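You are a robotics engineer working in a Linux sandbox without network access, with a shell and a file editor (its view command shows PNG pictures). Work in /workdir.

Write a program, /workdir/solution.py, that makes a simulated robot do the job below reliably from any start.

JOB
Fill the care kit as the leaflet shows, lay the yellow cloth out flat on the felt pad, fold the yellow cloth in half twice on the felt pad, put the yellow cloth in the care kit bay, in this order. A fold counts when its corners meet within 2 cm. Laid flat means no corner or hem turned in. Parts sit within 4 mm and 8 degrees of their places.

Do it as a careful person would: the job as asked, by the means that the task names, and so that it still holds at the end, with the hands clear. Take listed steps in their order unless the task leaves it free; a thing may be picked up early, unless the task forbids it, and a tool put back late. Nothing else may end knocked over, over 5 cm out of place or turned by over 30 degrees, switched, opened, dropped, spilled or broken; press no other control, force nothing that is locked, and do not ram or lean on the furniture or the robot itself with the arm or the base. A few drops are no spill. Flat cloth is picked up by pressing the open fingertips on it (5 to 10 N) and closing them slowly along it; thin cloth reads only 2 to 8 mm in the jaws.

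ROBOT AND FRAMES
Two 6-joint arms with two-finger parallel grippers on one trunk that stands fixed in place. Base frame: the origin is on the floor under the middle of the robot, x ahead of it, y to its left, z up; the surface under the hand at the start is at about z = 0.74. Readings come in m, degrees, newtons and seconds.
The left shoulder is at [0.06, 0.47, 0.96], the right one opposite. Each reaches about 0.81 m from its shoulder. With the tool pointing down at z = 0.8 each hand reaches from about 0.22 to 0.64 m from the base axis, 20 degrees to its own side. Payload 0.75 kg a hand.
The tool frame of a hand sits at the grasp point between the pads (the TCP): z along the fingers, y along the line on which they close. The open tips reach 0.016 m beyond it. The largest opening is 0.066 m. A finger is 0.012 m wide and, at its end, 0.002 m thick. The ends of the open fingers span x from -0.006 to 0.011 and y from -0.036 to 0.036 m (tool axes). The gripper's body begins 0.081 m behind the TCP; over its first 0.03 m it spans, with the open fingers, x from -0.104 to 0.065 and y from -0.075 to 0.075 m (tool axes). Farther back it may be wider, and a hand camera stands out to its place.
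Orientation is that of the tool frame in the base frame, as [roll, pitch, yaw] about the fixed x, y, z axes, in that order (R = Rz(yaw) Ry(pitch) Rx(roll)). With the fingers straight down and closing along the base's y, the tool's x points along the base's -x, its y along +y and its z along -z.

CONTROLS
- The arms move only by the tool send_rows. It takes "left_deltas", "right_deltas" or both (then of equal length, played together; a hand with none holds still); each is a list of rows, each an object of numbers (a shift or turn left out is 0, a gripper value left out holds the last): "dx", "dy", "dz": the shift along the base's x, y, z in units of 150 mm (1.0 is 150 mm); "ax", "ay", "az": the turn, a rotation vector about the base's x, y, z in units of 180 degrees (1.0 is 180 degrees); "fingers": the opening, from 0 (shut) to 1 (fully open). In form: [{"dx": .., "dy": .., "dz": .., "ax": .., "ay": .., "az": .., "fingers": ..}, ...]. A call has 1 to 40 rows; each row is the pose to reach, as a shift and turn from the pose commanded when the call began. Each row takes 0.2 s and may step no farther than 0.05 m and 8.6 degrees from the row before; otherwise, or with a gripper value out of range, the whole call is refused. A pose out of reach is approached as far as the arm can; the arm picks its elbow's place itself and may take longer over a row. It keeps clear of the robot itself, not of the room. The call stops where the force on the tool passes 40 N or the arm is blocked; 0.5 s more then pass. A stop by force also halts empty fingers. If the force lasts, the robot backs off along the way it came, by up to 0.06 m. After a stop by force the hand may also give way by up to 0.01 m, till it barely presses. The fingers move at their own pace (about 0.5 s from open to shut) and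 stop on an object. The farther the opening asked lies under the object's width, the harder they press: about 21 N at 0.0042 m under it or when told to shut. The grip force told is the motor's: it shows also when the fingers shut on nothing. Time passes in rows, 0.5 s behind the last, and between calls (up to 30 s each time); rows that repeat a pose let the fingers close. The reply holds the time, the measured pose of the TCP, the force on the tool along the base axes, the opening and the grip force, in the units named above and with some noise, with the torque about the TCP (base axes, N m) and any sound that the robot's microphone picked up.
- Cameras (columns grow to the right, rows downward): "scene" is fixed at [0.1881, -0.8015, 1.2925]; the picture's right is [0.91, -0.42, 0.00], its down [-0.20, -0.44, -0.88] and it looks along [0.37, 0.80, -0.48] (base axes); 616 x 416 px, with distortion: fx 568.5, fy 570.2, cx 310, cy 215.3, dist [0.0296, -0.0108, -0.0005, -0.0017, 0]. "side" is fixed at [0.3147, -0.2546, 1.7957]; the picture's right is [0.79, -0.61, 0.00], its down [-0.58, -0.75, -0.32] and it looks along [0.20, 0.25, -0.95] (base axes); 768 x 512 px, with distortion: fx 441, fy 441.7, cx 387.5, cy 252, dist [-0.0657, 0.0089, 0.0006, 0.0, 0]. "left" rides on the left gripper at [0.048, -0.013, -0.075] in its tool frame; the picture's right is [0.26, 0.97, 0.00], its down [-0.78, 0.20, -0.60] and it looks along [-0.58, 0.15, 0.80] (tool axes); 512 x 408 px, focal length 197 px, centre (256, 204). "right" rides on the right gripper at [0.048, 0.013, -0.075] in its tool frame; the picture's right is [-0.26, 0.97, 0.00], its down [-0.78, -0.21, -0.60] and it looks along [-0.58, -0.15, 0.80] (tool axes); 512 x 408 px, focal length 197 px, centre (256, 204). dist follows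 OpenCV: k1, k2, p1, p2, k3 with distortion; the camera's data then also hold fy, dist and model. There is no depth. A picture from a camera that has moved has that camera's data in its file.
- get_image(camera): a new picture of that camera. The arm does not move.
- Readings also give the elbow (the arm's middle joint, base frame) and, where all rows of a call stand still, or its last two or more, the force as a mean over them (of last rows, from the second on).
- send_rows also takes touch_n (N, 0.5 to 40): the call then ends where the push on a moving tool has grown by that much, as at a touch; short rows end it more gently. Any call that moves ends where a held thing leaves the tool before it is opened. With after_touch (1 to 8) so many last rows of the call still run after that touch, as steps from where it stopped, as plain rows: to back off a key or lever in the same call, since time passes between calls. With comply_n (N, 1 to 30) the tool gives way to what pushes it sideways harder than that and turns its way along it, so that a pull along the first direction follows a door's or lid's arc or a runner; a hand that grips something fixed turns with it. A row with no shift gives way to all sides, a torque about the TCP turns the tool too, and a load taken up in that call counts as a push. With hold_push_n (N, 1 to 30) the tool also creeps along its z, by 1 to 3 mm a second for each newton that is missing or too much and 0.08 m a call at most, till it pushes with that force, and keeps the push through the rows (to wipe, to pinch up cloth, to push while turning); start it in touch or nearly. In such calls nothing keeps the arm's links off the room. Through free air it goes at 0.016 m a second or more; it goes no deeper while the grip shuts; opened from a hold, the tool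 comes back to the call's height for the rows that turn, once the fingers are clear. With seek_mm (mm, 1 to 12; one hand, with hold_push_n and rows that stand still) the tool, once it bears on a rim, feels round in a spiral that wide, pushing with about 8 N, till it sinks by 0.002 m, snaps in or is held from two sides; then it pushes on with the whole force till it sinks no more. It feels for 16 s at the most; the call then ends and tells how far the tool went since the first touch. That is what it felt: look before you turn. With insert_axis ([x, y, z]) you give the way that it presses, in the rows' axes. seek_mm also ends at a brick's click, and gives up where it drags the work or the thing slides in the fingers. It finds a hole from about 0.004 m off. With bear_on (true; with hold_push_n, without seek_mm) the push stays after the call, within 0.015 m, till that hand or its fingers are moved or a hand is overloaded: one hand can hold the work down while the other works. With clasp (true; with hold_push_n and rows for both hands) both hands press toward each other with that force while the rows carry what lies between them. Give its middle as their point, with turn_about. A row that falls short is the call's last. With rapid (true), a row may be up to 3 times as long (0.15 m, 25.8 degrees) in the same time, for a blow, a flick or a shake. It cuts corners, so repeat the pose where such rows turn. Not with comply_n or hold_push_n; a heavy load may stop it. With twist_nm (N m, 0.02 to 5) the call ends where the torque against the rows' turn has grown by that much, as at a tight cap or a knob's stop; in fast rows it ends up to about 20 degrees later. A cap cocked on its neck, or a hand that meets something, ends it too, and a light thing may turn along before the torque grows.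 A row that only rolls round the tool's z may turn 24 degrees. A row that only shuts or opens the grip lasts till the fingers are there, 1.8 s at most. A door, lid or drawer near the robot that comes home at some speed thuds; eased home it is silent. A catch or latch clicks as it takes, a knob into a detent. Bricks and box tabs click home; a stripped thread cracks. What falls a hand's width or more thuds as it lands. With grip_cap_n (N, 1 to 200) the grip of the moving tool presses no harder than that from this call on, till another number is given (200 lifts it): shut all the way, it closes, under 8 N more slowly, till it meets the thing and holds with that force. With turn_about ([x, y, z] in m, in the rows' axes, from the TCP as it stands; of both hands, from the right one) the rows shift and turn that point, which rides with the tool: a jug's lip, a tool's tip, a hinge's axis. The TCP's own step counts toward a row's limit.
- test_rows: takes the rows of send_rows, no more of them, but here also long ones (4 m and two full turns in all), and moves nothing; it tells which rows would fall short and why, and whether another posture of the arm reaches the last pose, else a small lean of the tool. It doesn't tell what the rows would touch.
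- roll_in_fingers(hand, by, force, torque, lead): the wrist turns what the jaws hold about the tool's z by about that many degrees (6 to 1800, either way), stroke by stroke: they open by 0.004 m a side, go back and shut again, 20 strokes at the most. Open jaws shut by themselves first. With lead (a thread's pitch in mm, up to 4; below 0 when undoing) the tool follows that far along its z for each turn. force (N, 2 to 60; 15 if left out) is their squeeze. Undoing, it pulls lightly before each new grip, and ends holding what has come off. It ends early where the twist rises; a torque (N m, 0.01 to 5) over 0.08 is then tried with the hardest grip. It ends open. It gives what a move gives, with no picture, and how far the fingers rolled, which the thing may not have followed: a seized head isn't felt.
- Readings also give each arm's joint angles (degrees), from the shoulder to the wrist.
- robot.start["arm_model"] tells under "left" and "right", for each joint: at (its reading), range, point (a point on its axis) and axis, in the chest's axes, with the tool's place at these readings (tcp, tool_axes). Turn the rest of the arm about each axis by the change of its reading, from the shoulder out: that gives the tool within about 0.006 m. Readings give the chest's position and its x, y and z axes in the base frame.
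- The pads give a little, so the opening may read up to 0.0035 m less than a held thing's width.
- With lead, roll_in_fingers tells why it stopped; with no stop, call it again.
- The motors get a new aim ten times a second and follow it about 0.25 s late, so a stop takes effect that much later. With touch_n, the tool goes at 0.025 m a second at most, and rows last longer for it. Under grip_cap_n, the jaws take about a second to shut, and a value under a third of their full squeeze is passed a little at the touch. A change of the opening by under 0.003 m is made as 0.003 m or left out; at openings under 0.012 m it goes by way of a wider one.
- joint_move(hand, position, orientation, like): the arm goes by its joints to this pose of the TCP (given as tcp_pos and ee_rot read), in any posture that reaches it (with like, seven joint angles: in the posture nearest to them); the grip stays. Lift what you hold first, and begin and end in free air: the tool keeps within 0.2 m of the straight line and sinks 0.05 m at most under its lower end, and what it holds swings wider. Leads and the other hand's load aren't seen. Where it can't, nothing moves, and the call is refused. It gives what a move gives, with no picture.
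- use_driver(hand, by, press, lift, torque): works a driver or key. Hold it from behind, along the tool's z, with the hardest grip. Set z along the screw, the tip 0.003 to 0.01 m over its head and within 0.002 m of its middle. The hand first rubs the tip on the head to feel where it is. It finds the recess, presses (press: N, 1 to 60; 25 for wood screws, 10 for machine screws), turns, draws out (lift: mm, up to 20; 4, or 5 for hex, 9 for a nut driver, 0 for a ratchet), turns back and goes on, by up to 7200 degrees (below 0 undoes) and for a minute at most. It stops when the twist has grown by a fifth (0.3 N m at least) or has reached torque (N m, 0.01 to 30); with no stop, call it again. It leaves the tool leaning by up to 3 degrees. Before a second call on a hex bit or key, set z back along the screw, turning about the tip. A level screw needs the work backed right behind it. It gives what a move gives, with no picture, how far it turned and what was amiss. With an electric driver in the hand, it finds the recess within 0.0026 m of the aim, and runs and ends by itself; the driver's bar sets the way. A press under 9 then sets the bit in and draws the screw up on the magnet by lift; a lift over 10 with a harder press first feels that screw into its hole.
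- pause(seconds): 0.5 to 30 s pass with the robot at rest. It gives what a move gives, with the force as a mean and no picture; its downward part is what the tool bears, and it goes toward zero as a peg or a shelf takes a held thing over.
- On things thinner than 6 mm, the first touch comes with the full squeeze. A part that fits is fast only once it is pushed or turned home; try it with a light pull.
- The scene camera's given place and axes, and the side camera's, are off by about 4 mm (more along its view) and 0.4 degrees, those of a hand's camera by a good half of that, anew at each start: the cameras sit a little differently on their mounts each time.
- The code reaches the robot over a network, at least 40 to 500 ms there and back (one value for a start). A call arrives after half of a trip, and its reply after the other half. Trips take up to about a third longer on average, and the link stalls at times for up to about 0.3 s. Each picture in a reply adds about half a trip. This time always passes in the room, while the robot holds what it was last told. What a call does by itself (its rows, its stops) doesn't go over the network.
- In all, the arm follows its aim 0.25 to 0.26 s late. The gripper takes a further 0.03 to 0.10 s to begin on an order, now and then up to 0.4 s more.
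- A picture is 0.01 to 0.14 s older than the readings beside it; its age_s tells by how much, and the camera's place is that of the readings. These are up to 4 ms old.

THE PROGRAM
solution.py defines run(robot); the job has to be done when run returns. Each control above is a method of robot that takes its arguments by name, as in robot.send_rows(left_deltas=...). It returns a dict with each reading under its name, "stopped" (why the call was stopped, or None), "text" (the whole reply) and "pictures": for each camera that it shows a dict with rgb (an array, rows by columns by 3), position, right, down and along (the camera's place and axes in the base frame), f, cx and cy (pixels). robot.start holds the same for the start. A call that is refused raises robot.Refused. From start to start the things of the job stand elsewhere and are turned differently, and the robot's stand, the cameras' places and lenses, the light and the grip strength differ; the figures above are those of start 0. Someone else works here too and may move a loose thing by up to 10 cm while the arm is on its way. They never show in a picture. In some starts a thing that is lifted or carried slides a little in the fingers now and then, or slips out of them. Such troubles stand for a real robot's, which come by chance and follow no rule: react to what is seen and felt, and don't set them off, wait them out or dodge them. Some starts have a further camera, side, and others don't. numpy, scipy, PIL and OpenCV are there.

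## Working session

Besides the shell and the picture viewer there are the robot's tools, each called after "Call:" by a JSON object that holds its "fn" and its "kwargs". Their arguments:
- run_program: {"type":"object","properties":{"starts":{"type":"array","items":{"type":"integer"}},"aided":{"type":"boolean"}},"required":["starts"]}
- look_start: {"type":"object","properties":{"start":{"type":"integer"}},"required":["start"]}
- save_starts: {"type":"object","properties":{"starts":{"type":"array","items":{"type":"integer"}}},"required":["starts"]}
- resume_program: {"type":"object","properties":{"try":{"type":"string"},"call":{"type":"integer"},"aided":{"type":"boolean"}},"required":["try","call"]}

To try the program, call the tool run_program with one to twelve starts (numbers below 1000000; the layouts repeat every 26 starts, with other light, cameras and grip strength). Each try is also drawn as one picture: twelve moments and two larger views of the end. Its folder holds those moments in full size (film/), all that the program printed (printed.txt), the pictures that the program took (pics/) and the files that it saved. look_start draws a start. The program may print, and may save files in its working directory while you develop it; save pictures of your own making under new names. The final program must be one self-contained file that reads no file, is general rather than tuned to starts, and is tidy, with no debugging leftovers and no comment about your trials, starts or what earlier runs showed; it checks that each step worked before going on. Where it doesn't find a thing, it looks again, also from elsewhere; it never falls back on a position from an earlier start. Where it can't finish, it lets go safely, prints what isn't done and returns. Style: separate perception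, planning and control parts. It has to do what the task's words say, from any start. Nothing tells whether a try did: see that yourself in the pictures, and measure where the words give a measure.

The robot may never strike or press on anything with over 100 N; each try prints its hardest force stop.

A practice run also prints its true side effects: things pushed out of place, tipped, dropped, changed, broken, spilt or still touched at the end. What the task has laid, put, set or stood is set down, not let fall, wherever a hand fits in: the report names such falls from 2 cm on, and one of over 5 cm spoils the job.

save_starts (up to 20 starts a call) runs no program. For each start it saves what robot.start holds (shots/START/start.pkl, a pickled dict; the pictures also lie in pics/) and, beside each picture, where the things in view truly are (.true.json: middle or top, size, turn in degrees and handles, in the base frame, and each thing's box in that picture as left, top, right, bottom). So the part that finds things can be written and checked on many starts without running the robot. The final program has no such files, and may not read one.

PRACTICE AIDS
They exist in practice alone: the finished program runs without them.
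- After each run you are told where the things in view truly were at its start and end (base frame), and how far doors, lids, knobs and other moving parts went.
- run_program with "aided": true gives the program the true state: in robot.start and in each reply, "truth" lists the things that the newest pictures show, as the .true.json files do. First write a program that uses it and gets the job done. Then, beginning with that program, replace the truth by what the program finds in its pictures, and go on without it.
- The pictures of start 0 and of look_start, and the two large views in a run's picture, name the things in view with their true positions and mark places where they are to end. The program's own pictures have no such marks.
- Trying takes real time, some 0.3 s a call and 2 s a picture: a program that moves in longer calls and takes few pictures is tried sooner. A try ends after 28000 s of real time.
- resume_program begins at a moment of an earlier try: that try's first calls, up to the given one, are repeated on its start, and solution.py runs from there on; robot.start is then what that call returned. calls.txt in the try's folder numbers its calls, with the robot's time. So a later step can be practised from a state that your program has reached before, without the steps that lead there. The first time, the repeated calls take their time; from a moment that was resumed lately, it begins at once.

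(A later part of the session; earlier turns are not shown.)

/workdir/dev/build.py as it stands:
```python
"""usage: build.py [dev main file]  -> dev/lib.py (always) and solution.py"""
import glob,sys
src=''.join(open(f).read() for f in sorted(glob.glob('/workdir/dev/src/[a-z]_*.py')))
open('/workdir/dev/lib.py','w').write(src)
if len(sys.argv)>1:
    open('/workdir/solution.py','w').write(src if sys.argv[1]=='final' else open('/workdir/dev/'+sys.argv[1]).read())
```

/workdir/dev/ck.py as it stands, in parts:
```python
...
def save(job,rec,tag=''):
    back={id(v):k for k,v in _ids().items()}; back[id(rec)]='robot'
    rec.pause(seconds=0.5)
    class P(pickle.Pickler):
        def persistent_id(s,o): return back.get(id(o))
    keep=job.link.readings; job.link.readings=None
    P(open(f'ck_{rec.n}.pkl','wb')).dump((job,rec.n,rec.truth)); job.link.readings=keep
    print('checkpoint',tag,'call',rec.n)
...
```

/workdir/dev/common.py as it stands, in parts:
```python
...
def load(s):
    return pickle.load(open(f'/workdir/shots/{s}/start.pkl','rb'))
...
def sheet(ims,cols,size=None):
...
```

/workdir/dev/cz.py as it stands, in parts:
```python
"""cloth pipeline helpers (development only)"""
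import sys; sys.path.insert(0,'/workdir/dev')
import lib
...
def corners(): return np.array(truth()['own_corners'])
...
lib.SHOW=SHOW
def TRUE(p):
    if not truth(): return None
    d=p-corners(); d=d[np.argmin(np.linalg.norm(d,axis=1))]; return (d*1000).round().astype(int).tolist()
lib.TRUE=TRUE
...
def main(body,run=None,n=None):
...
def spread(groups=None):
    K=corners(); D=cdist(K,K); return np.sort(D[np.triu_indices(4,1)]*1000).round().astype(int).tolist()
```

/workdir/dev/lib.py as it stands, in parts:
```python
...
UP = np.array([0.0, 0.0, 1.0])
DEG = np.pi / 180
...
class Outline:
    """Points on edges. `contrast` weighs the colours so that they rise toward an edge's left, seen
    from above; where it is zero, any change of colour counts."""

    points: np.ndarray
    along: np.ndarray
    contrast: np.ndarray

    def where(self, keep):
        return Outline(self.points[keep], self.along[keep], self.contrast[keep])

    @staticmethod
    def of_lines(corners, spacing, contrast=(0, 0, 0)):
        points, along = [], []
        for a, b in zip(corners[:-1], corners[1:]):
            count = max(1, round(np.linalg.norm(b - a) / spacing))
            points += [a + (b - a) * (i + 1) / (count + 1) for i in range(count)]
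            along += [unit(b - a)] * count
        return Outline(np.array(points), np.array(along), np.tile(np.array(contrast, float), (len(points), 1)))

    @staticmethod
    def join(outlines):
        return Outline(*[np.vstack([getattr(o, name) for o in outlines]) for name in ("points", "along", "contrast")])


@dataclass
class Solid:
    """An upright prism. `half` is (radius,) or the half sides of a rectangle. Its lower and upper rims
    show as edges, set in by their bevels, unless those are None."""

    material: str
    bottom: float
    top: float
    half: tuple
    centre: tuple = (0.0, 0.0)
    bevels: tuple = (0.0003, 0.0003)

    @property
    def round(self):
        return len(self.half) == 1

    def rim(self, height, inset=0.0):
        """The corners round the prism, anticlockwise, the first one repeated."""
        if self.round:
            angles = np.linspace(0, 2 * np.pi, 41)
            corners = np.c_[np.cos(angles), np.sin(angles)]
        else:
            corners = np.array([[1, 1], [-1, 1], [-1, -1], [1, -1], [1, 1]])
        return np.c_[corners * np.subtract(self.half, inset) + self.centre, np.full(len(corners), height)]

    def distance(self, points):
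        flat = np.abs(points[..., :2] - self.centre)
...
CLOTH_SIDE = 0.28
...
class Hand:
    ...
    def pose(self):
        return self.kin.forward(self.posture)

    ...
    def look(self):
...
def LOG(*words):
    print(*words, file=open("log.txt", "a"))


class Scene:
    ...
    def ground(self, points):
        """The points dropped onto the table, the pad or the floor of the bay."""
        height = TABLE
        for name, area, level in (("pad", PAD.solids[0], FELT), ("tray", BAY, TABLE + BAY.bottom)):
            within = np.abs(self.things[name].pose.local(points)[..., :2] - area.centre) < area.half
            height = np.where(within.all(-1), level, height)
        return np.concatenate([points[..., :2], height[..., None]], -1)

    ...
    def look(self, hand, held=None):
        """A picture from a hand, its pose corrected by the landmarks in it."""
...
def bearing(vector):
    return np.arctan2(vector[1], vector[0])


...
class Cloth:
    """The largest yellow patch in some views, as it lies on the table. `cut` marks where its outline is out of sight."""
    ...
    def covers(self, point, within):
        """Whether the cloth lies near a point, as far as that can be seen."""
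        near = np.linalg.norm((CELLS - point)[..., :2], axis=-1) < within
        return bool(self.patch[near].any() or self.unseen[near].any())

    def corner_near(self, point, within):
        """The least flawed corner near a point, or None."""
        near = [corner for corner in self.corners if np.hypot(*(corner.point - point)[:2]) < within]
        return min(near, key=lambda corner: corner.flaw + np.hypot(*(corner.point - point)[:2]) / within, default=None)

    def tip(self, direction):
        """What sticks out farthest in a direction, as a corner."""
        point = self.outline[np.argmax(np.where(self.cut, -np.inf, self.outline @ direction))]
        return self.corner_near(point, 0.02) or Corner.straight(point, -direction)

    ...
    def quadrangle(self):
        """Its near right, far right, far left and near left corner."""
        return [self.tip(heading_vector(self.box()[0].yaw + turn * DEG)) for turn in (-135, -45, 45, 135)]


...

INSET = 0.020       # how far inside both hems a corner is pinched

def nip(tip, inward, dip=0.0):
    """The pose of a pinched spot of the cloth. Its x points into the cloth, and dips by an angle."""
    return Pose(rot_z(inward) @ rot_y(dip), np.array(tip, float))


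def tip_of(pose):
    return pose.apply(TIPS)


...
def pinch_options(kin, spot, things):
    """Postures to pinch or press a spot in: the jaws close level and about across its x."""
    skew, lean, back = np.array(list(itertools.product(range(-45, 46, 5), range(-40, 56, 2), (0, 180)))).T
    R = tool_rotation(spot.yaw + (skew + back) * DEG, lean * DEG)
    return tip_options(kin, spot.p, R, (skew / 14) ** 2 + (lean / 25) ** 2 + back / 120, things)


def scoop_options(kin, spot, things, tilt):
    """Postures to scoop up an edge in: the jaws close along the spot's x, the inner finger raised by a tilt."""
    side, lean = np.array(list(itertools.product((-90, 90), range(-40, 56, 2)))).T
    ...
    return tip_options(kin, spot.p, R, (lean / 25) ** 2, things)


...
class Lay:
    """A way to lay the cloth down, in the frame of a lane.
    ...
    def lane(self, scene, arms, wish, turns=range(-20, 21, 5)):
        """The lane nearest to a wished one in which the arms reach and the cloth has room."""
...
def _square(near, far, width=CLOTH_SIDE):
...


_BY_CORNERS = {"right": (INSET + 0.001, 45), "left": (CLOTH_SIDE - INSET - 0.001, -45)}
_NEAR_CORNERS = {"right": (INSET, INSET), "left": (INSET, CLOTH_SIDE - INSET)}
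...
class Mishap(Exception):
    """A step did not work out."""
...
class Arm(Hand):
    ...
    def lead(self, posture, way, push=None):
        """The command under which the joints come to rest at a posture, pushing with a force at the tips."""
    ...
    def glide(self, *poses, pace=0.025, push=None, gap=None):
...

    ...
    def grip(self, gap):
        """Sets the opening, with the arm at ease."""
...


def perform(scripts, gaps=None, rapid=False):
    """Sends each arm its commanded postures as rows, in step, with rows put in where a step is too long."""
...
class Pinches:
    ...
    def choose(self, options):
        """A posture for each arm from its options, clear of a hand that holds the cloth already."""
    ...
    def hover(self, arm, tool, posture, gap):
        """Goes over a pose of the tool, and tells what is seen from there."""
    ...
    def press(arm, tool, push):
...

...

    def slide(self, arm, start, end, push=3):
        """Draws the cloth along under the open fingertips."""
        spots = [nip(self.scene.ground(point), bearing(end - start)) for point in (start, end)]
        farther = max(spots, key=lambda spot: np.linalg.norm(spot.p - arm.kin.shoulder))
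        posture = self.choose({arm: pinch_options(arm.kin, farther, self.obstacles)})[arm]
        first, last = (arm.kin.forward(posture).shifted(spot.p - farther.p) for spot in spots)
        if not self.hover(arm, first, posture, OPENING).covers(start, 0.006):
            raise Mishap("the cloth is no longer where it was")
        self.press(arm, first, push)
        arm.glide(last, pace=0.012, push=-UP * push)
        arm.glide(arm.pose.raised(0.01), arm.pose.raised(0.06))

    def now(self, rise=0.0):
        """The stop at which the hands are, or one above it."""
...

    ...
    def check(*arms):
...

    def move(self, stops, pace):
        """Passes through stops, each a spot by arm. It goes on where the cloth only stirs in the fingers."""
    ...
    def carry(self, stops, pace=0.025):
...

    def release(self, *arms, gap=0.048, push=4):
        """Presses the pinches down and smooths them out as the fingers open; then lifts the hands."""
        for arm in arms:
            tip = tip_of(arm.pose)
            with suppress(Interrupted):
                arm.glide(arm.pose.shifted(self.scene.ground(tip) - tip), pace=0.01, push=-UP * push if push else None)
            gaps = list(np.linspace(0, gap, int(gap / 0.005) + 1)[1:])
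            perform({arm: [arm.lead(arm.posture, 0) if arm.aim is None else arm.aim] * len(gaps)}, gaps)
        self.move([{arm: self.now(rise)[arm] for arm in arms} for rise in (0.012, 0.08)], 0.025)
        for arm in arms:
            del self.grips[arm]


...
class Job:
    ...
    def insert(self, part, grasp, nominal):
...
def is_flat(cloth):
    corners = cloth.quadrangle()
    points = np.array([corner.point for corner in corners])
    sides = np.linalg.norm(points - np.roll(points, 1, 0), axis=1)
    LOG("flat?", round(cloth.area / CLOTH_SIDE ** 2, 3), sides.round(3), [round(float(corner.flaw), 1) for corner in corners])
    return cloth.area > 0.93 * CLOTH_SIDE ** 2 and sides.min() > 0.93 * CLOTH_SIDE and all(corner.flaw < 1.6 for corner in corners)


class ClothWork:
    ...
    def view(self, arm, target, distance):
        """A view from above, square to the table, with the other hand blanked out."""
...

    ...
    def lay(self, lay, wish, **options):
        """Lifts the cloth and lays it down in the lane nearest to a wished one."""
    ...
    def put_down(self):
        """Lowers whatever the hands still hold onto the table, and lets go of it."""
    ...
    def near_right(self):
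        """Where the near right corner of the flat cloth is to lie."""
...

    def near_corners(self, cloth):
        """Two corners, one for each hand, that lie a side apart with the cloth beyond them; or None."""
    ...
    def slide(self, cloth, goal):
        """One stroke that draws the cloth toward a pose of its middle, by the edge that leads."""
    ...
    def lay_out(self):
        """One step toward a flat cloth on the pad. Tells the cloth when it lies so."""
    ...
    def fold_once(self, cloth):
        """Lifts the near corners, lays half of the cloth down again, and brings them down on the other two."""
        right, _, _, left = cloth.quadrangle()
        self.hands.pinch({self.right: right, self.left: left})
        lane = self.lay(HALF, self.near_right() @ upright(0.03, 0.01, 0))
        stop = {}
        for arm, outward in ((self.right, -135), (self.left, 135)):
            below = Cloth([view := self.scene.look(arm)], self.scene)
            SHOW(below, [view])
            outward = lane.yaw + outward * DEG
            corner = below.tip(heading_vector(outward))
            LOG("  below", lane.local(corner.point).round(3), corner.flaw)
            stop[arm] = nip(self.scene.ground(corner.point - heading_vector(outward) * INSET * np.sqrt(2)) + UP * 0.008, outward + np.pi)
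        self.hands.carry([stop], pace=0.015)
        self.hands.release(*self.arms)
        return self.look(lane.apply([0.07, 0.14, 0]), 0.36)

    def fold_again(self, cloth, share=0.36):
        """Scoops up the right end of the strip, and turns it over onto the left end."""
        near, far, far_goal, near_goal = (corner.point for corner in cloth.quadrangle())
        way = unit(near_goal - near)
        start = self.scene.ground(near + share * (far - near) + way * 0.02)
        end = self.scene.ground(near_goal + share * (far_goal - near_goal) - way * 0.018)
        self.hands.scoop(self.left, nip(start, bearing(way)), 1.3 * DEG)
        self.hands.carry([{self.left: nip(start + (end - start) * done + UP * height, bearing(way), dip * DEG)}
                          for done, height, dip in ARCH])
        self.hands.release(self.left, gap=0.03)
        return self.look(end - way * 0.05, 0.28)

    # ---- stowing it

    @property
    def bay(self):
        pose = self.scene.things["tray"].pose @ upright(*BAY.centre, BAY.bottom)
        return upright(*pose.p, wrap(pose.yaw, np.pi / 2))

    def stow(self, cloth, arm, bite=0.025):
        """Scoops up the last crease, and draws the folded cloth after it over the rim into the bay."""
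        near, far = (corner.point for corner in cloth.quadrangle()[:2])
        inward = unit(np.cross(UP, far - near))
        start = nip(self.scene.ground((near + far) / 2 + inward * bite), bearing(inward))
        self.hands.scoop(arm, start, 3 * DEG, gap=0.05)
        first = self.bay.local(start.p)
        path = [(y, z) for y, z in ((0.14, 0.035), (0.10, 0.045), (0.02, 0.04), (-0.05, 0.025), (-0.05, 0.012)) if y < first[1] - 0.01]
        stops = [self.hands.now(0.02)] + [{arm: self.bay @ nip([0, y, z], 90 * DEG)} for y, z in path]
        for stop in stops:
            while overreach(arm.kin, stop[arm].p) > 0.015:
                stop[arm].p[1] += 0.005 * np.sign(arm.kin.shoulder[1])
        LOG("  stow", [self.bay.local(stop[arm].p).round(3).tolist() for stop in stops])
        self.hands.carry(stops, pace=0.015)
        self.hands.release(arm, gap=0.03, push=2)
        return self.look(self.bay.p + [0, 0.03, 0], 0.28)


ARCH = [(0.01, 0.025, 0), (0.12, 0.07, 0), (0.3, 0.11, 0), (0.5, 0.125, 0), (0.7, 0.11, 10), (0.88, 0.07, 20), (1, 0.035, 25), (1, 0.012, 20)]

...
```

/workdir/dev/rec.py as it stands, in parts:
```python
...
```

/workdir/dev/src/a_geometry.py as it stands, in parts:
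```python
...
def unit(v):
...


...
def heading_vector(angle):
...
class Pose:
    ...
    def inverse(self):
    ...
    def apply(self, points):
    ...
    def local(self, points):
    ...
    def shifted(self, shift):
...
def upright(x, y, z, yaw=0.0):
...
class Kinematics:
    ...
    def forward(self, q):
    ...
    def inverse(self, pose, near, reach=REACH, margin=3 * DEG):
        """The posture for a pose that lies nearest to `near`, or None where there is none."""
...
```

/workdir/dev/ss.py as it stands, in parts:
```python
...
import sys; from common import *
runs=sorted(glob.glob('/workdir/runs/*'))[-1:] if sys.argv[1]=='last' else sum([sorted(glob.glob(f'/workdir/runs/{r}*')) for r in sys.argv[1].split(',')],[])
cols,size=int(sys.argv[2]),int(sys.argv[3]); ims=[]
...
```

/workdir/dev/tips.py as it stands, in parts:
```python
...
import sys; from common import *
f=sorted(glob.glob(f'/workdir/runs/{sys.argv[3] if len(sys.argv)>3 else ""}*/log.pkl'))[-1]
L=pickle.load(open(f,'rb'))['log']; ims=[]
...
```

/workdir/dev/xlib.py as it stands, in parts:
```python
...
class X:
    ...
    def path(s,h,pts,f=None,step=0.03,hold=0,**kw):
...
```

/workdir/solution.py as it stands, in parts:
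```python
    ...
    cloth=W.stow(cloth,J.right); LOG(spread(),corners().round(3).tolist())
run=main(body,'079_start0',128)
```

```bash
cd /workdir; cat $(ls -d runs/* | tail -1)/log.txt | cut -c1-200; python dev/ss.py last 4 280
```

```text
flat? 0.913 [0.266 0.252 0.279 0.257] [0.5, 0.5, 0.7, 1.1]
  choose 0.4 [[62.0, 58.0, 54.0, -4.0, 58.0, 23.0], [30.0, 25.0, 122.0, 11.0, 27.0, -48.0]]
  hover [1.5 0.8 0. ] 0.5 true [-2, 2, -9] [-1, 3, -9]
  pinch right [1.9 2.8 1.5] gap 0.0028
  hover [-4.2 -4.2  0. ] 0.9 true [2, 5, -3] [-2, 0, -3]
  pinch left [ 1.  -0.7  1.6] gap 0.0018
lane [0.329 0.029 0.743] -5 1.5
flat? 0.915 [0.265 0.246 0.28  0.261] [0.2, 0.9, 0.7, 0.5]
  choose 0.1 [[61.0, 63.0, 44.0, -1.0, 69.0, 19.0], [33.0, 25.0, 121.0, 2.0, 30.0, -18.0]]
  hover [ 0.6 -0.2  0. ] 0.2 true [-3, 3, -7] [-2, 3, -7]
  pinch right [ 0.7 -0.2  0.5] gap 0.0024
  hover [-7.  -6.1  0. ] 0.6 true [5, 9, -7] [-2, 3, -7]
  pinch left [-0.7 -3.6  1.9] gap 0.0024
lane [0.329 0.029 0.743] -5 1.5
flat? 0.905 [0.261 0.25  0.282 0.266] [0.3, 0.7, 0.8, 0.3]
  choose 0.1 [[61.0, 61.0, 48.0, -2.0, 65.0, 17.0], [34.0, 24.0, 123.0, 3.0, 26.0, -17.0]]
  hover [1.1 0.5 0. ] 0.4 true [-3, 3, -6] [-2, 4, -6]
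  pinch right [-0.7  0.5  0.5] gap 0.0024
  hover [ 0.8 -2.6  0. ] 0.2 true [0, 5, -6] [1, 2, -6]
  pinch left [-0.9 -2.5  1.8] gap 0.0024
lane [0.329 0.029 0.743] -5 1.5
flat? 0.905 [0.263 0.251 0.28  0.263] [0.3, 0.6, 0.6, 0.3]
  choose 0.1 [[62.0, 61.0, 48.0, -2.0, 65.0, 21.0], [33.0, 25.0, 122.0, 3.0, 29.0, -20.0]]
  hover [0.2 2.2 0. ] 0.3 true [-3, 1, -7] [-2, 3, -7]
  pinch right [-0.1  1.   0.6] gap 0.0022
  hover [ 0.9 -1.6  0. ] 0.4 true [0, 4, -5] [1, 2, -5]
  pinch left [ 0.8 -1.5  1.3] gap 0.0026
  stop stopped in row 3 (left hand): the held thing left the tool; the commanded pose is now the measured one [0.0022, 0.0002]
MISHAP the cloth is not in the fingers
[228] t=455 put_down
flat? 0.913 [0.256 0.257 0.281 0.265] [0.5, 0.6, 0.8, 0.4]
  choose 0.1 [[62.0, 62.0, 47.0, -2.0, 66.0, 19.0], [34.0, 24.0, 123.0, 1.0, 29.0, -11.0]]
  hover [0.8 4.1 0. ] 0.3 true [-3, -1, -8] [-2, 3, -8]
  pinch right [0.4 3.  0.5] gap 0.0026
  hover [ 2.3 -1.3  0. ] 0.8 true [-2, 4, -7] [0, 2, -7]
  pinch left [ 2.4 -1.5  1.4] gap 0.002
lane [0.329 0.029 0.743] -5 1.5
flat? 0.91 [0.264 0.243 0.281 0.268] [0.6, 0.4, 0.8, 0.5]
  choose 0.0 [[62.0, 62.0, 46.0, -1.0, 68.0, 18.0], [34.0, 27.0, 118.0, 0.0, 35.0, -8.0]]
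  hover [1.5 3.3 0. ] 0.3 true [-4, -1, -7] [-2, 3, -7]
  pinch right [ 1.6  1.  -0.1] gap 0.0026
  hover [-2.4 -4.1  0. ] 0.5 true [2, 6, -9] [-1, 1, -9]
  pinch left [-1.  -3.6  0.7] gap 0.0022
lane [0.329 0.029 0.743] -5 1.5
flat? 0.901 [0.259 0.249 0.278 0.258] [0.6, 0.5, 1.0, 0.5]
  choose 0.1 [[62.0, 62.0, 47.0, -2.0, 66.0, 21.0], [32.0, 28.0, 116.0, 0.0, 36.0, -9.0]]
  hover [1.5 4.7 0. ] 0.1 true [-1, -1, -10] [0, 4, -10]
  pinch right [0.3 0.4 0.4] gap 0.0024
  hover [-4.  -3.7  0. ] 0.8 true [4, 5, -16] [0, 1, -16]
  pinch left [7.3 6.8 3.6] gap 0.0
MISHAP the cloth is not in the fingers
[302] t=613 put_down
flat? 0.913 [0.266 0.25  0.281 0.265] [0.4, 0.4, 0.8, 0.3]
  choose 0.1 [[63.0, 61.0, 48.0, -2.0, 66.0, 21.0], [32.0, 27.0, 118.0, 0.0, 35.0, -12.0]]
  hover [1.5 3.9 0. ] 0.3 true [-2, -1, -9] [0, 3, -9]
  pinch right [0.9 0.5 0.2] gap 0.0026
  hover [-6.6 -6.4  0. ] 0.3 true [5, 7, -7] [-2, 1, -7]
  pinch left [-0.4  0.4  0.7] gap 0.0
MISHAP the cloth is not in the fingers
[325] t=659 put_down
```

View /workdir/view/a.png

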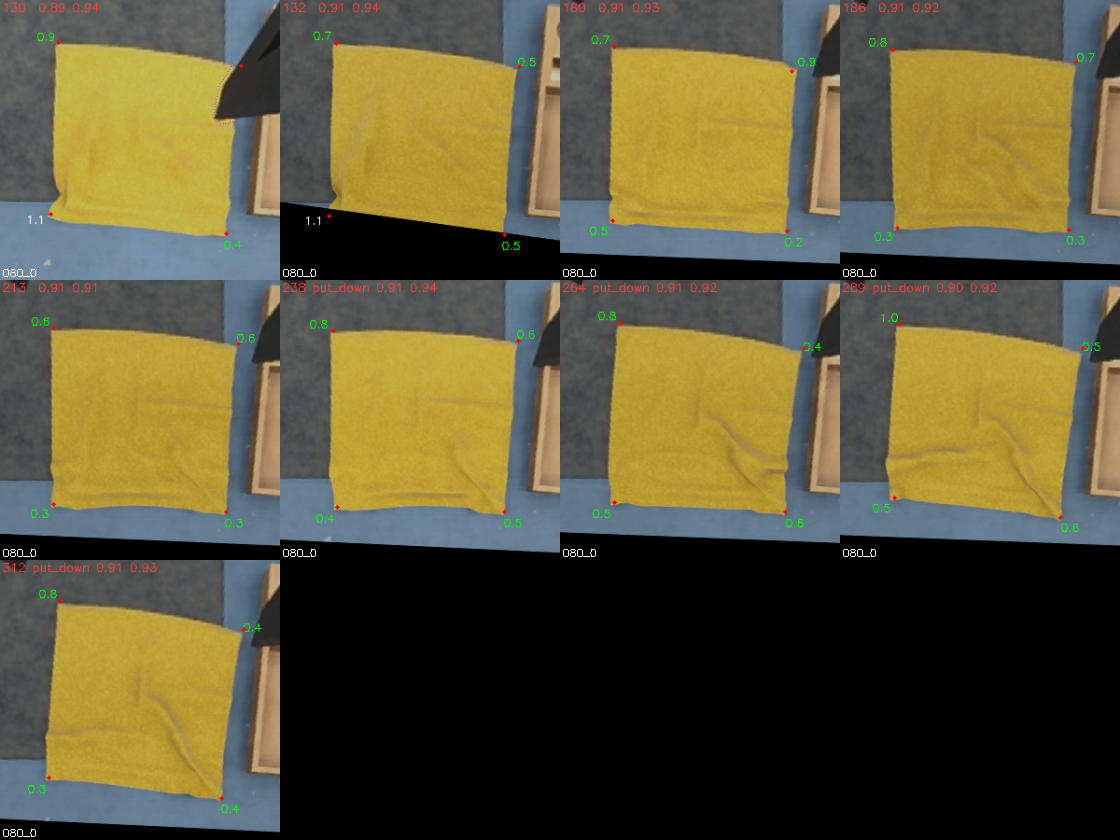

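```bash
cd /workdir; cat > dev/ed.py <<'E'
"""editing helpers (development only)"""
def sub(f,a,b,n=1):
    f='/workdir/dev/'+(f if '/' in f or f.startswith(('m_','cz')) else 'src/'+f)+('' if f.endswith('.py') else '.py')
    s=open(f).read(); assert a in s,(f,a); open(f,'w').write(s.replace(a,b) if n==0 else s.replace(a,b,n))
def between(f,a,b,new):
    f='/workdir/dev/src/'+f+'.py'; s=open(f).read(); i=s.index(a); j=len(s) if b is None else s.index(b,i+1); open(f,'w').write(s[:i]+new+s[j:])
E
cd dev; python - <<'E'
from ed import *
between('e_zcloth','    @staticmethod\n    def shut(','    def slide(','''    @staticmethod
    def sweep(arm, start, end, gap, push):
        """Works the fingers slowly to an opening, pressed down, while the tool goes from one pose to another."""
        first, last = (arm.kin.inverse(pose, arm.posture, reach=0.6045, margin=DEG) for pose in (start, end))
        if first is None or last is None:
            raise Mishap("the cloth is out of reach")
        before, force = arm.gap, (unit(end.p - start.p) * [1, 1, 0] * 0.8 - UP) * push
        for _ in range(4):
            gaps = np.r_[np.linspace(arm.gap, gap, int(abs(gap - arm.gap) / 0.005) + 2)[1:], gap]
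            postures = first + (last - first) * ((gaps - before) / (gap - before))[:, None]
            with suppress(Interrupted):
                return perform({arm: [arm.lead(posture, np.sign(last - first), force) for posture in postures]}, list(gaps))

    def pinch(self, corners, push=5):
        """Pinches corners, a finger on each side of the line that halves them.

        The hand goes inward as it shuts, so that the fingers don't pull on the hems."""
        def depths(corner):
            deepest = INSET * np.sqrt(2)
            return (deepest - PINCH_GAP / 2, deepest) if corner.angle < 130 * DEG else (0.022, 0.022)

        def spot(corner):
            return nip(self.scene.ground(corner.point + corner.inward * depths(corner)[1]), bearing(corner.inward))

        postures = self.choose({arm: pinch_options(arm.kin, spot(corner), self.obstacles) for arm, corner in corners.items()})
        for arm, corner in corners.items():
            shut, travel = arm.kin.forward(postures[arm]), corner.inward * np.ptp(depths(corner))
            seen = self.hover(arm, shut.shifted(-travel), postures[arm], PINCH_GAP)
            closer = seen.corner_near(corner.point, 0.022) if corner.angle < np.pi else None
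            LOG("  hover", closer and ((closer.point - corner.point) * 1000).round(1), closer and round(closer.flaw, 1), "true", TRUE(corner.point), closer and TRUE(closer.point))
            if closer and closer.flaw < max(1, corner.flaw):
                shut = shut.shifted((closer.point - corner.point) * [1, 1, 0])
            elif not seen.covers(tip_of(shut), 0.006):
                raise Mishap("the corner is no longer where it was")
            self.press(arm, shut.shifted(-travel), push)
            self.sweep(arm, shut.shifted(-travel), shut, 0, push)
            self.grips[arm] = spot(corner).R.T @ shut.R
            LOG("  pinch", arm.hand, ((tip_of(arm.pose) - tip_of(shut)) * 1000).round(1), "gap", arm.gap)
            self.check(arm)
        self.carry([self.now(0.025)])

    def scoop(self, arm, spot, tilt, gap=0.04, push=4):
        """The inner finger holds the cloth down at a spot, and the outer one sweeps the edge up against it."""
        wide = spot.shifted((UP * np.sin(tilt) - spot.R[:, 0]) * gap / 2)
        farther = max(spot, wide, key=lambda end: np.linalg.norm(end.p - arm.kin.shoulder))
        posture = self.choose({arm: scoop_options(arm.kin, farther, self.obstacles, tilt)})[arm]
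        shut, tool = (arm.kin.forward(posture).shifted(end.p - farther.p) for end in (spot, wide))
        if not self.hover(arm, tool, posture, gap).covers(spot.p, 0.006):
            raise Mishap("the edge is no longer where it was")
        self.press(arm, tool, push)
        LOG("  pressed", ((tip_of(arm.pose) - wide.p) * 1000).round(1))
        self.sweep(arm, tool, shut, 0, push)
        self.grips[arm] = spot.R.T @ shut.R
        LOG("  scoop", arm.hand, ((tip_of(arm.pose) - spot.p) * 1000).round(1), "gap", arm.gap)
        self.check(arm)

''')
between('e_zcloth','    def release(','\n\ndef TRUE','''    def release(self, *arms, gap=PINCH_GAP + 0.006, push=3):
        """Presses the pinches down and draws them out smooth as the fingers open; then lifts the hands."""
        for arm in arms:
            spot = self.now()[arm]
            down = arm.pose.shifted(self.scene.ground(spot.p) - spot.p)
            with suppress(Mishap):
                arm.glide(down, pace=0.01, push=-UP * push)
                self.sweep(arm, down, down.shifted(-heading_vector(spot.yaw) * gap / 2), gap, push)
            if arm.gap < gap / 2:
                arm.grip(gap)
        self.move([{arm: self.now(rise)[arm] for arm in arms} for rise in (0.012, 0.08)], 0.025)
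        for arm in arms:
            del self.grips[arm]
''')
sub('d_zcloth','INSET = 0.020       # how far inside both hems a corner is pinched','INSET = 0.033       # how far along its two hems a corner is held\nPINCH_GAP = 0.036')
between('d_zcloth','_BY_CORNERS =',None,'''_BY_CORNERS = {"right": (INSET - 0.002, 45), "left": (CLOTH_SIDE - INSET + 0.002, -45)}
_NEAR_CORNERS = {"right": (INSET, INSET), "left": (INSET, CLOTH_SIDE - INSET)}
# From a hem near a corner: the farthest corner trails, and comes to lie at the origin.
TRAIL = Lay([(-0.04, 0.40), (-0.04, 0.35), (0.03, 0.30), (0.26, 0.11)], {"left": (0, 180)},
            [(-0.04, 0), (0.22, -0.07), (0.22, 0.07)], {"right": (0.03, 0)})
# From those two points: a third corner points away from the robot.
TRIANGLE = Lay([(0.27, 0.27), (0.27, 0.22), (0.20, 0.18), (0.04, 0.035), (0, 0.012)], {"right": (0, 60), "left": (0.285, -60)},
               [(0, -0.03), (0.22, 0.15), (0, 0.33)], {"left": (0.19, 0.15)})
# From two neighbouring corners: the other two land open, toward the robot.
OUTWARD = Lay([(-0.075, 0.29), (-0.075, 0.25), (-0.01, 0.215), (0.13, 0.09), (0.13, 0.015)],
              {"right": (INSET, 135), "left": (CLOTH_SIDE - INSET, -135)}, _square(-0.01, 0.18), _NEAR_CORNERS)
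FLAT = Lay([(0.335, 0.29), (0.335, 0.25), (0.265, 0.215), (0.08, 0.035), (INSET, 0.007)], _BY_CORNERS, _square(0, 0.31))
HALF = Lay([(-0.05, 0.29), (-0.05, 0.25), (0.02, 0.215), (0.135, 0.085), (0.12, 0.10), (0.055, 0.045)], _BY_CORNERS,
           _square(0, 0.15), _NEAR_CORNERS)
''')
sub('g_cloth','return cloth.area > 0.93 * CLOTH_SIDE ** 2 and sides.min() > 0.93 * CLOTH_SIDE and','return cloth.area > 0.88 * CLOTH_SIDE ** 2 and sides.min() > 0.87 * CLOTH_SIDE and')
E
cd ..; cat > dev/m_c2.py <<'E'
import sys; sys.path.insert(0,'/workdir/dev')
from cz import *
def body(J,W,r):
    W.hands.pinch(W.near_corners(W.look(W.around))); W.around=W.lay(FLAT,W.near_right()).apply([.14,.14,0]); W.hands.release(*J.arms)
    for k in range(5):
        try: cloth=W.lay_out()
        except Mishap as e: LOG('MISHAP',e); W.put_down(); continue
        if cloth: break
    else: return
    ck.save(J,r)
    cloth=W.fold_once(cloth); LOG(spread(),corners().round(3).tolist()); ck.save(J,r)
    cloth=W.fold_again(cloth); LOG(spread(),corners().round(3).tolist()); ck.save(J,r)
    cloth=W.stow(cloth,J.left); LOG(spread(),corners().round(3).tolist()); ck.save(J,r)
    cloth=W.stow(cloth,J.right); LOG(spread(),corners().round(3).tolist())
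run=main(body,'079_start0',128)
E
python dev/build.py m_c2.py; python -c "import sys; sys.path.insert(0,'dev'); import cz"
```

```text
(no output)
```

Call:
{"fn": "resume_program", "kwargs": {"try": "079_start0", "call": 128, "aided": true}}

```text
start 0: the program ran to its end; ended at 451 s after 121 calls; force stops 0; side effects: none; picture: runs/081_start0/film.png
truly, at the start (base frame, m): care kit tray middle [0.501, -0.112, 0.753], turned -95.0 degrees; small oil bottle middle [0.746, -0.207, 0.783], turned -114.0 degrees; beeswax tin middle [0.707, -0.355, 0.752], turned -89.0 degrees; round wax dauber middle [0.672, -0.287, 0.776], turned -94.0 degrees; cork rubbing block middle [0.628, -0.389, 0.756], turned -110.0 degrees; cream filler stick middle [0.456, -0.35, 0.774], turned -77.0 degrees; orange filler stick middle [0.485, -0.291, 0.774], turned -77.0 degrees; red filler stick middle [0.496, -0.34, 0.774], turned -77.0 degrees; black filler stick middle [0.444, -0.301, 0.774], turned -77.0 degrees; yellow cloth middle [0.54, 0.24, 0.763], its own corners [[0.505, 0.229, 0.744], [0.56, 0.159, 0.744], [0.48, 0.21, 0.769], [0.612, 0.332, 0.748]], 20% lying open; felt pad top [0.555, 0.215, 0.743], turned -90.0 degrees; care kit bay top [0.448, -0.107, 0.746], turned -95.0 degrees; wax stick block middle [0.47, -0.32, 0.749], turned -77.0 degrees
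truly, at the end (base frame, m): care kit tray middle [0.517, -0.096, 0.753], turned -101.0 degrees; small oil bottle middle [0.746, -0.207, 0.783], turned -114.0 degrees; beeswax tin middle [0.707, -0.355, 0.752], turned -89.0 degrees; round wax dauber middle [0.672, -0.287, 0.776], turned -94.0 degrees; cork rubbing block middle [0.628, -0.389, 0.756], turned -110.0 degrees; cream filler stick middle [0.456, -0.35, 0.774], turned -77.0 degrees; orange filler stick middle [0.485, -0.291, 0.774], turned -77.0 degrees; red filler stick middle [0.496, -0.34, 0.774], turned -77.0 degrees; black filler stick middle [0.444, -0.301, 0.774], turned -77.0 degrees; yellow cloth middle [0.461, -0.119, 0.754], its own corners [[0.423, -0.03, 0.752], [0.413, -0.055, 0.751], [0.449, -0.036, 0.755], [0.422, -0.037, 0.753]], 24% lying open; felt pad top [0.555, 0.215, 0.743], turned -90.0 degrees; care kit bay top [0.464, -0.085, 0.746], turned -101.0 degrees; wax stick block middle [0.47, -0.32, 0.749], turned -77.0 degrees
checkpoint  call 170
checkpoint  call 201
checkpoint  call 216
checkpoint  call 232
checkpoint  call 249
real 425 sim 450.8 calls 249 pics 20
```

```bash
cd /workdir; cat $(ls -d runs/* | tail -1)/log.txt | cut -c1-200; python dev/ss.py last 4 280
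```

```text
  choose 1.2 [[63.0, 54.0, 65.0, -12.0, 41.0, 30.0], [32.0, 26.0, 121.0, 12.0, 26.0, -43.0]]
  hover [1.8 1.4 0. ] 0.7 true [-2, 3, -9] [0, 4, -9]
  pinch right [0.2 3.8 3.1] gap 0.0026
  hover [-1.2 -2.9  0. ] 1.2 true [-1, 3, -5] [-2, 0, -5]
  pinch left [1.3 8.4 2.9] gap 0.003
lane [0.329 0.029 0.743] -5 1.5
flat? 0.941 [0.269 0.266 0.276 0.261] [0.4, 0.4, 0.8, 0.3]
[159] t=296 slide
  slide [0.566 0.205 0.743] [0.619 0.244 0.743] -3
  choose 0.6 [[25.0, 63.0, 44.0, -13.0, 65.0, 61.0]]
flat? 0.956 [0.268 0.263 0.281 0.26 ] [0.3, 0.8, 1.0, 0.6]
[170] t=313 fold_once
  choose 1.0 [[59.0, 63.0, 46.0, -9.0, 48.0, 20.0], [26.0, 32.0, 107.0, 4.0, 38.0, -38.0]]
  hover [2.1 4.7 0. ] 0.9 true [-3, 0, -11] [-1, 5, -11]
  pinch right [-2.   3.3  3.3] gap 0.0022
  hover [ 2.4 -4.5  0. ] 1.0 true [2, 5, -18] [4, 1, -18]
  pinch left [2.3 2.9 1.6] gap 0.0024
lane [0.419 0.059 0.743] 0 0.0
  below [ 0.016  0.014 -0.003] inf
  below [ 0.003  0.293 -0.003] inf
[5, 24, 270, 271, 275, 276] [[0.417, 0.348, 0.755], [0.411, 0.073, 0.76], [0.435, 0.073, 0.758], [0.417, 0.343, 0.756]]
[201] t=370 fold_again
  choose 0.0 [[46.0, 58.0, 53.0, -1.0, 70.0, 45.0]]
  pressed [-1.8  0.7  0.2]
  scoop left [-0.4 -0.5  2.2] gap 0.0024
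[7, 9, 15, 32, 32, 34] [[0.413, 0.349, 0.747], [0.418, 0.335, 0.748], [0.445, 0.352, 0.75], [0.413, 0.34, 0.748]]
[216] t=395 stow
  choose 0.0 [[34.0, 44.0, 82.0, -3.0, 56.0, 33.0]]
  pressed [ 0.3 -0.1 -0.3]
  scoop left [-1.3 -5.1  4. ] gap 0.0084
  stow [[-0.004, 0.333, 0.021], [-0.0, 0.14, 0.035], [-0.0, 0.1, 0.045], [-0.0, 0.02, 0.04], [-0.0, -0.05, 0.025], [-0.0, -0.045, 0.012]]
   reg right pad r0 sup 0.58 n 51 chi 0.6
[7, 17, 23, 28, 28, 40] [[0.427, -0.028, 0.751], [0.417, -0.049, 0.75], [0.454, -0.035, 0.755], [0.426, -0.035, 0.751]]
[232] t=426 stow
  choose 0.1 [[38.0, 43.0, 84.0, 2.0, 51.0, 56.0]]
  pressed [-0.7  0.3 -1.3]
  scoop right [ 3.7 -9.4  0.5] gap 0.012
  stow [[0.013, -0.063, 0.021]]
   reg right tray r0 sup 0.15 n 58 chi 5.1
   reg right tray r0 sup 0.15 n 46 chi 0.9
[7, 20, 27, 27, 27, 41] [[0.423, -0.03, 0.752], [0.413, -0.055, 0.751], [0.449, -0.036, 0.755], [0.422, -0.037, 0.753]]
```

View /workdir/view/a.png

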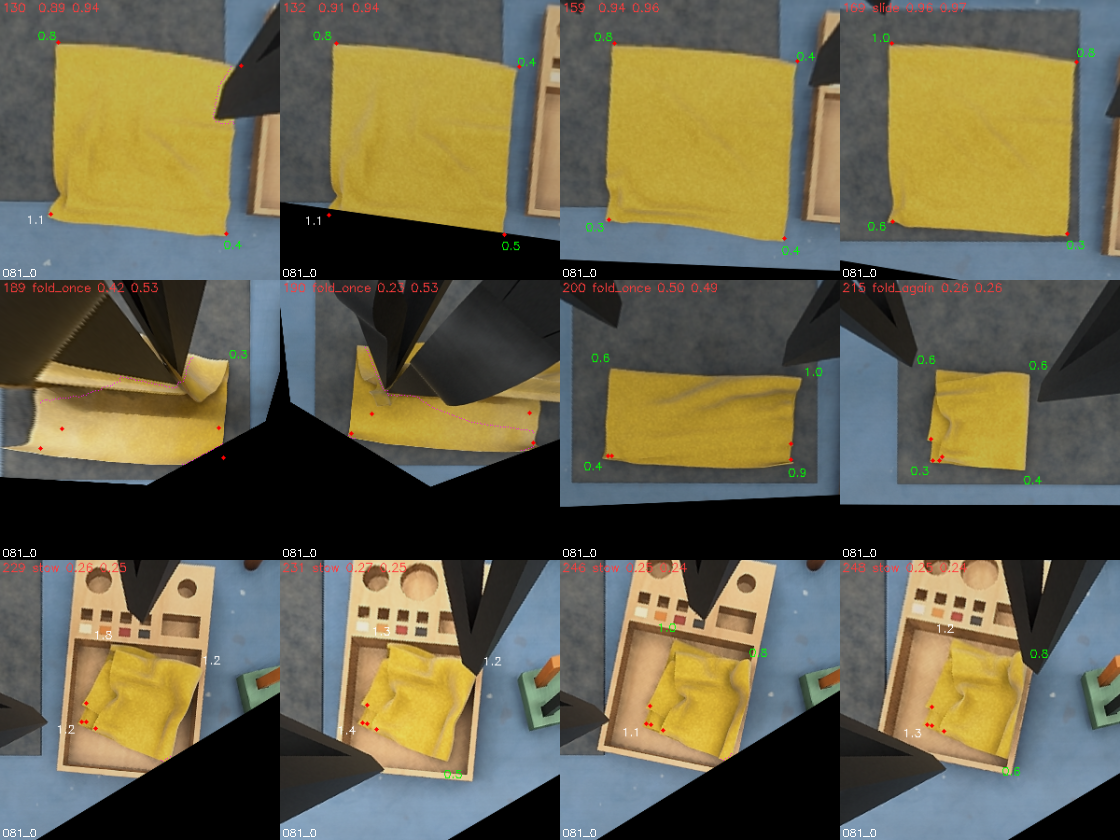

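```bash
cd /workdir; cat dev/common.py; cat > dev/raw.py <<'E'
"""raw pictures by call number or tag: raw.py run sel,sel cols [width]"""
import sys; from common import *
runs=sorted(glob.glob('/workdir/runs/*'))[-1:] if sys.argv[1]=='last' else sum([sorted(glob.glob(f'/workdir/runs/{r}*')) for r in sys.argv[1].split(',')],[])
w=int(sys.argv[4]) if len(sys.argv)>4 else 400; ims=[]
for r in runs:
  for e in pickle.load(open(r+'/log.pkl','rb'))['log']:
    if str(e['n']) in sys.argv[2].split(',') or e['tag'] in sys.argv[2].split(','):
        im=e['pic']['rgb']
        if os.environ.get('CROP'): im=eval('im['+os.environ['CROP']+']')
        im=cv2.resize(im,(w,w*im.shape[0]//im.shape[1]),interpolation=cv2.INTER_AREA); cv2.putText(im,f"{os.path.basename(r).replace('start','')} {e['n']} {e['cam']} {e['tag']}",(4,14),0,.45,(255,0,0),1); ims.append(im)
h=max(i.shape[0] for i in ims); ims=[np.pad(i,((0,h-i.shape[0]),(0,0),(0,0))) for i in ims]
b=sheet(ims,int(sys.argv[3]))
if os.environ.get('ADD'):
    a=cv2.imread('/workdir/view/a.png')[...,::-1]; b=np.vstack([np.pad(i,((0,0),(0,max(a.shape[1],b.shape[1])-i.shape[1]),(0,0))) for i in (a,b)])
save('a',b)
E
python dev/raw.py last 189,190,200,215 2 512
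```

```text
import pickle, json, numpy as np, cv2, glob, os
def load(s):
    return pickle.load(open(f'/workdir/shots/{s}/start.pkl','rb'))
def truth(s):
    d={}
    for f in glob.glob(f'/workdir/shots/{s}/pics/*.true.json'):
        for t in json.load(open(f))['things']: d[t['name']]=t
    return d
def save(name,rgb): cv2.imwrite(f'/workdir/view/{name}.png',cv2.cvtColor(np.ascontiguousarray(rgb),cv2.COLOR_RGB2BGR))
def sheet(ims,cols,size=None):
    if size: ims=[cv2.resize(i,size,interpolation=cv2.INTER_AREA) for i in ims]
    h=max(i.shape[0] for i in ims); w=max(i.shape[1] for i in ims)
    rows=(len(ims)+cols-1)//cols
    out=np.zeros((rows*h,cols*w,3),np.uint8)
    for k,i in enumerate(ims):
        if i.ndim==2: i=np.dstack([i]*3)
        out[(k//cols)*h:(k//cols)*h+i.shape[0],(k%cols)*w:(k%cols)*w+i.shape[1]]=i
    return out
```

View /workdir/view/a.png

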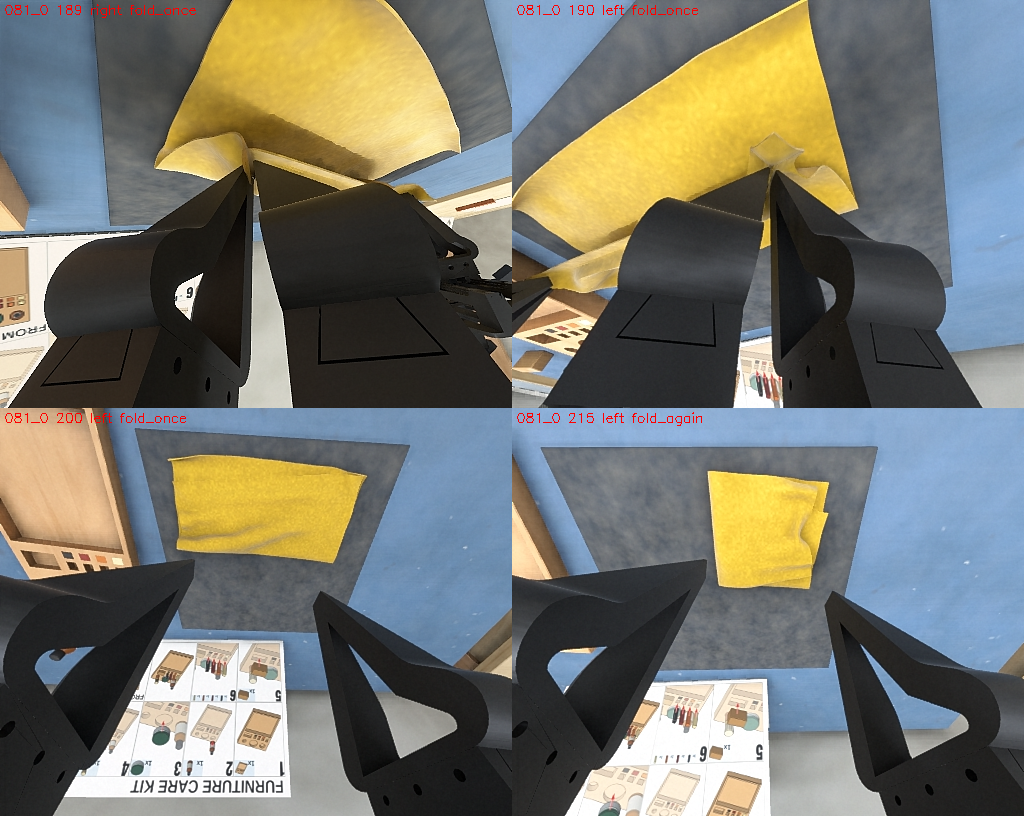

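```bash
cd /workdir/dev; python - <<'E'
from ed import *
sub('c_sight','''    def tip(self, direction):''','''    def hems_meet(self, guess, lengths):
        """Where two hems meet that run from about a pose along its x and y, if only parts of them are in sight."""
        points = guess.local(self.outline)[:, :2]
        tangents = unit(np.roll(points, -3, 0) - np.roll(points, 3, 0))
        meeting = np.zeros(2)
        for _ in range(3):
            for along, across, way in ((0, 1, 1), (1, 0, -1)):
                offsets = points - meeting
                on = (~self.cut & (way * tangents[:, along] > 0.85) & (np.abs(offsets[:, across]) < 0.035)
                      & (offsets[:, along] > 0.004) & (offsets[:, along] < lengths[along]))
                if on.sum() < 8:
                    return None
                nearest = offsets[on][np.argsort(offsets[on, along])[:30]]
                meeting[across] += np.median(nearest[:, across])
        return guess.apply(np.r_[meeting, 0])

    def tip(self, direction):''')
between('g_cloth','        stop = {}\n','    # ---- stowing','''        stop = {}
        for arm, guess, lengths in ((self.right, lane, (0.055, 0.1)), (self.left, lane @ upright(0, CLOTH_SIDE, 0, -90 * DEG), (0.1, 0.055))):
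            below = Cloth([view := self.scene.look(arm)], self.scene)
            corner = below.hems_meet(guess, lengths) if below.found else None
            if corner is None:
                raise Mishap("the lower corners are not made out")
            LOG("  below", guess.local(corner).round(3), TRUE(corner))
            stop[arm] = Pose(guess.R, self.scene.ground(corner)) @ nip([INSET, INSET, 0.008], 45 * DEG)
        self.hands.carry([stop], pace=0.015)
        self.hands.release(*self.arms)
        return self.look(lane.apply([0.07, 0.14, 0]), 0.36)

    def fold_again(self, cloth, share=0.36):
        """Scoops up the right end of the strip, and turns it over onto the left end."""
        near, far, far_goal, near_goal = (corner.point for corner in cloth.quadrangle())
        way = unit(near_goal - near)
        start = self.scene.ground(near + share * (far - near) + way * 0.02)
        end = self.scene.ground(near_goal + share * (far_goal - near_goal) - way * 0.018)
        self.hands.scoop(self.left, nip(start, bearing(way)), 1.3 * DEG)
        self.hands.carry([{self.left: nip(start + (end - start) * done + UP * height, bearing(way), dip * DEG)}
                          for done, height, dip in ARCH])
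        self.hands.release(self.left, gap=0.03, outward=-1)
        return self.look(end - way * 0.05, 0.28)

''')
sub('e_zcloth','gap=PINCH_GAP + 0.006, push=3):','gap=PINCH_GAP + 0.006, push=3, outward=1):')
sub('e_zcloth','-heading_vector(spot.yaw) * gap / 2','-outward * heading_vector(spot.yaw) * gap / 2')
sub('g_cloth','(1, 0.012, 20)]','(1, 0.012, 5)]')
sub('g_cloth','(-0.05, 0.025), (-0.05, 0.012))','(-0.035, 0.025), (-0.035, 0.012))')
E
cd ..; cat >> dev/cz.py <<'E'
def rel():
    K=corners(); return ((K-K[0])*1000).round().astype(int).tolist(), round(float(K[0,2]),3), spread()
def close(J,W,r,tag,at,d=.2):
    r.tag=tag; W.view(J.left,np.array(at),d)
E
cat > dev/m_c2.py <<'E'
import sys; sys.path.insert(0,'/workdir/dev')
from cz import *
def body(J,W,r):
    cloth=W.look(W.around)
    cloth=W.fold_once(cloth); LOG(rel()); ck.save(J,r)
    cloth=W.fold_again(cloth); LOG(rel()); close(J,W,r,'close',cloth.middle); ck.save(J,r)
    cloth=W.stow(cloth,J.left); LOG(rel())
run=main(body,'081_start0',170)
E
python dev/build.py m_c2.py; python -c "import sys; sys.path.insert(0,'dev'); import cz"
```

```text
(no output)
```

Call:
{"fn": "resume_program", "kwargs": {"try": "081_start0", "call": 170, "aided": true}}

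```text
start 0: the program ran to its end; ended at 427 s after 67 calls; force stops 0; side effects: none; picture: runs/082_start0/film.png
truly, at the start (base frame, m): care kit tray middle [0.501, -0.112, 0.753], turned -95.0 degrees; small oil bottle middle [0.746, -0.207, 0.783], turned -114.0 degrees; beeswax tin middle [0.707, -0.355, 0.752], turned -89.0 degrees; round wax dauber middle [0.672, -0.287, 0.776], turned -94.0 degrees; cork rubbing block middle [0.628, -0.389, 0.756], turned -110.0 degrees; cream filler stick middle [0.456, -0.35, 0.774], turned -77.0 degrees; orange filler stick middle [0.485, -0.291, 0.774], turned -77.0 degrees; red filler stick middle [0.496, -0.34, 0.774], turned -77.0 degrees; black filler stick middle [0.444, -0.301, 0.774], turned -77.0 degrees; yellow cloth middle [0.54, 0.24, 0.763], its own corners [[0.505, 0.229, 0.744], [0.56, 0.159, 0.744], [0.48, 0.21, 0.769], [0.612, 0.332, 0.748]], 20% lying open; felt pad top [0.555, 0.215, 0.743], turned -90.0 degrees; care kit bay top [0.448, -0.107, 0.746], turned -95.0 degrees; wax stick block middle [0.47, -0.32, 0.749], turned -77.0 degrees
truly, at the end (base frame, m): care kit tray middle [0.501, -0.112, 0.753], turned -95.0 degrees; small oil bottle middle [0.746, -0.207, 0.783], turned -114.0 degrees; beeswax tin middle [0.707, -0.355, 0.752], turned -89.0 degrees; round wax dauber middle [0.672, -0.287, 0.776], turned -94.0 degrees; cork rubbing block middle [0.628, -0.389, 0.756], turned -110.0 degrees; cream filler stick middle [0.456, -0.35, 0.774], turned -77.0 degrees; orange filler stick middle [0.485, -0.291, 0.774], turned -77.0 degrees; red filler stick middle [0.496, -0.34, 0.774], turned -77.0 degrees; black filler stick middle [0.444, -0.301, 0.774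], turned -77.0 degrees; yellow cloth middle [0.457, -0.098, 0.751], its own corners [[0.413, -0.02, 0.748], [0.403, -0.027, 0.751], [0.413, -0.017, 0.756], [0.407, -0.021, 0.75]], 27% lying open; felt pad top [0.555, 0.215, 0.743], turned -90.0 degrees; care kit bay top [0.448, -0.107, 0.746], turned -95.0 degrees; wax stick block middle [0.47, -0.32, 0.749], turned -77.0 degrees
checkpoint  call 205
checkpoint  call 222
checkpoint  call 237
real 232 sim 427.0 calls 237 pics 12
```

```bash
cd /workdir; cat $(ls -d runs/* | tail -1)/log.txt | cut -c1-200; python dev/ss.py last 4 280; ADD=1 python dev/raw.py last close,stow 3 373
```

```text
[172] t=314 fold_once
  choose 1.0 [[59.0, 63.0, 46.0, -8.0, 48.0, 20.0], [26.0, 32.0, 107.0, 4.0, 38.0, -39.0]]
  hover [2.5 4.8 0. ] 1.0 true [-3, 0, -11] [-1, 4, -11]
  pinch right [-1.9  2.9  3.4] gap 0.0024
  hover [ 3.1 -5.2  0. ] 1.0 true [1, 6, -19] [4, 1, -19]
  pinch left [2.8 3.2 1.7] gap 0.0022
lane [0.419 0.059 0.743] 0 0.0
  below [0.015 0.002 0.   ] [-6, 4, -16]
  below [ 0.004 -0.009  0.   ] [-7, 3, -13]
([[0, 0, 0], [26, -274, 10], [30, -274, 7], [-8, -4, 3]], 0.749, [5, 9, 272, 273, 275, 276])
[205] t=373 fold_again
  choose 0.1 [[46.0, 63.0, 44.0, -4.0, 72.0, 54.0]]
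  pressed [-1.2  1.   0.6]
  scoop left [ 0.2 -3.6  6.4] gap 0.0028
([[0, 0, 0], [-3, -3, 2], [-1, 11, 6], [-7, -5, 0]], 0.744, [5, 5, 9, 13, 15, 18])
[222] t=399 stow
  choose 0.0 [[33.0, 46.0, 77.0, -3.0, 59.0, 41.0]]
  pressed [ 0.5 -0.5 -0.3]
  scoop left [-0.7 -3.3  2.3] gap 0.0096
  stow [[0.005, 0.334, 0.019], [0.0, 0.14, 0.035], [-0.0, 0.1, 0.045], [0.0, 0.02, 0.04], [0.0, -0.035, 0.025], [0.0, -0.035, 0.012]]
([[0, 0, 0], [-10, -7, 3], [0, 3, 8], [-6, -1, 2]], 0.748, [6, 7, 9, 9, 13, 15])
```

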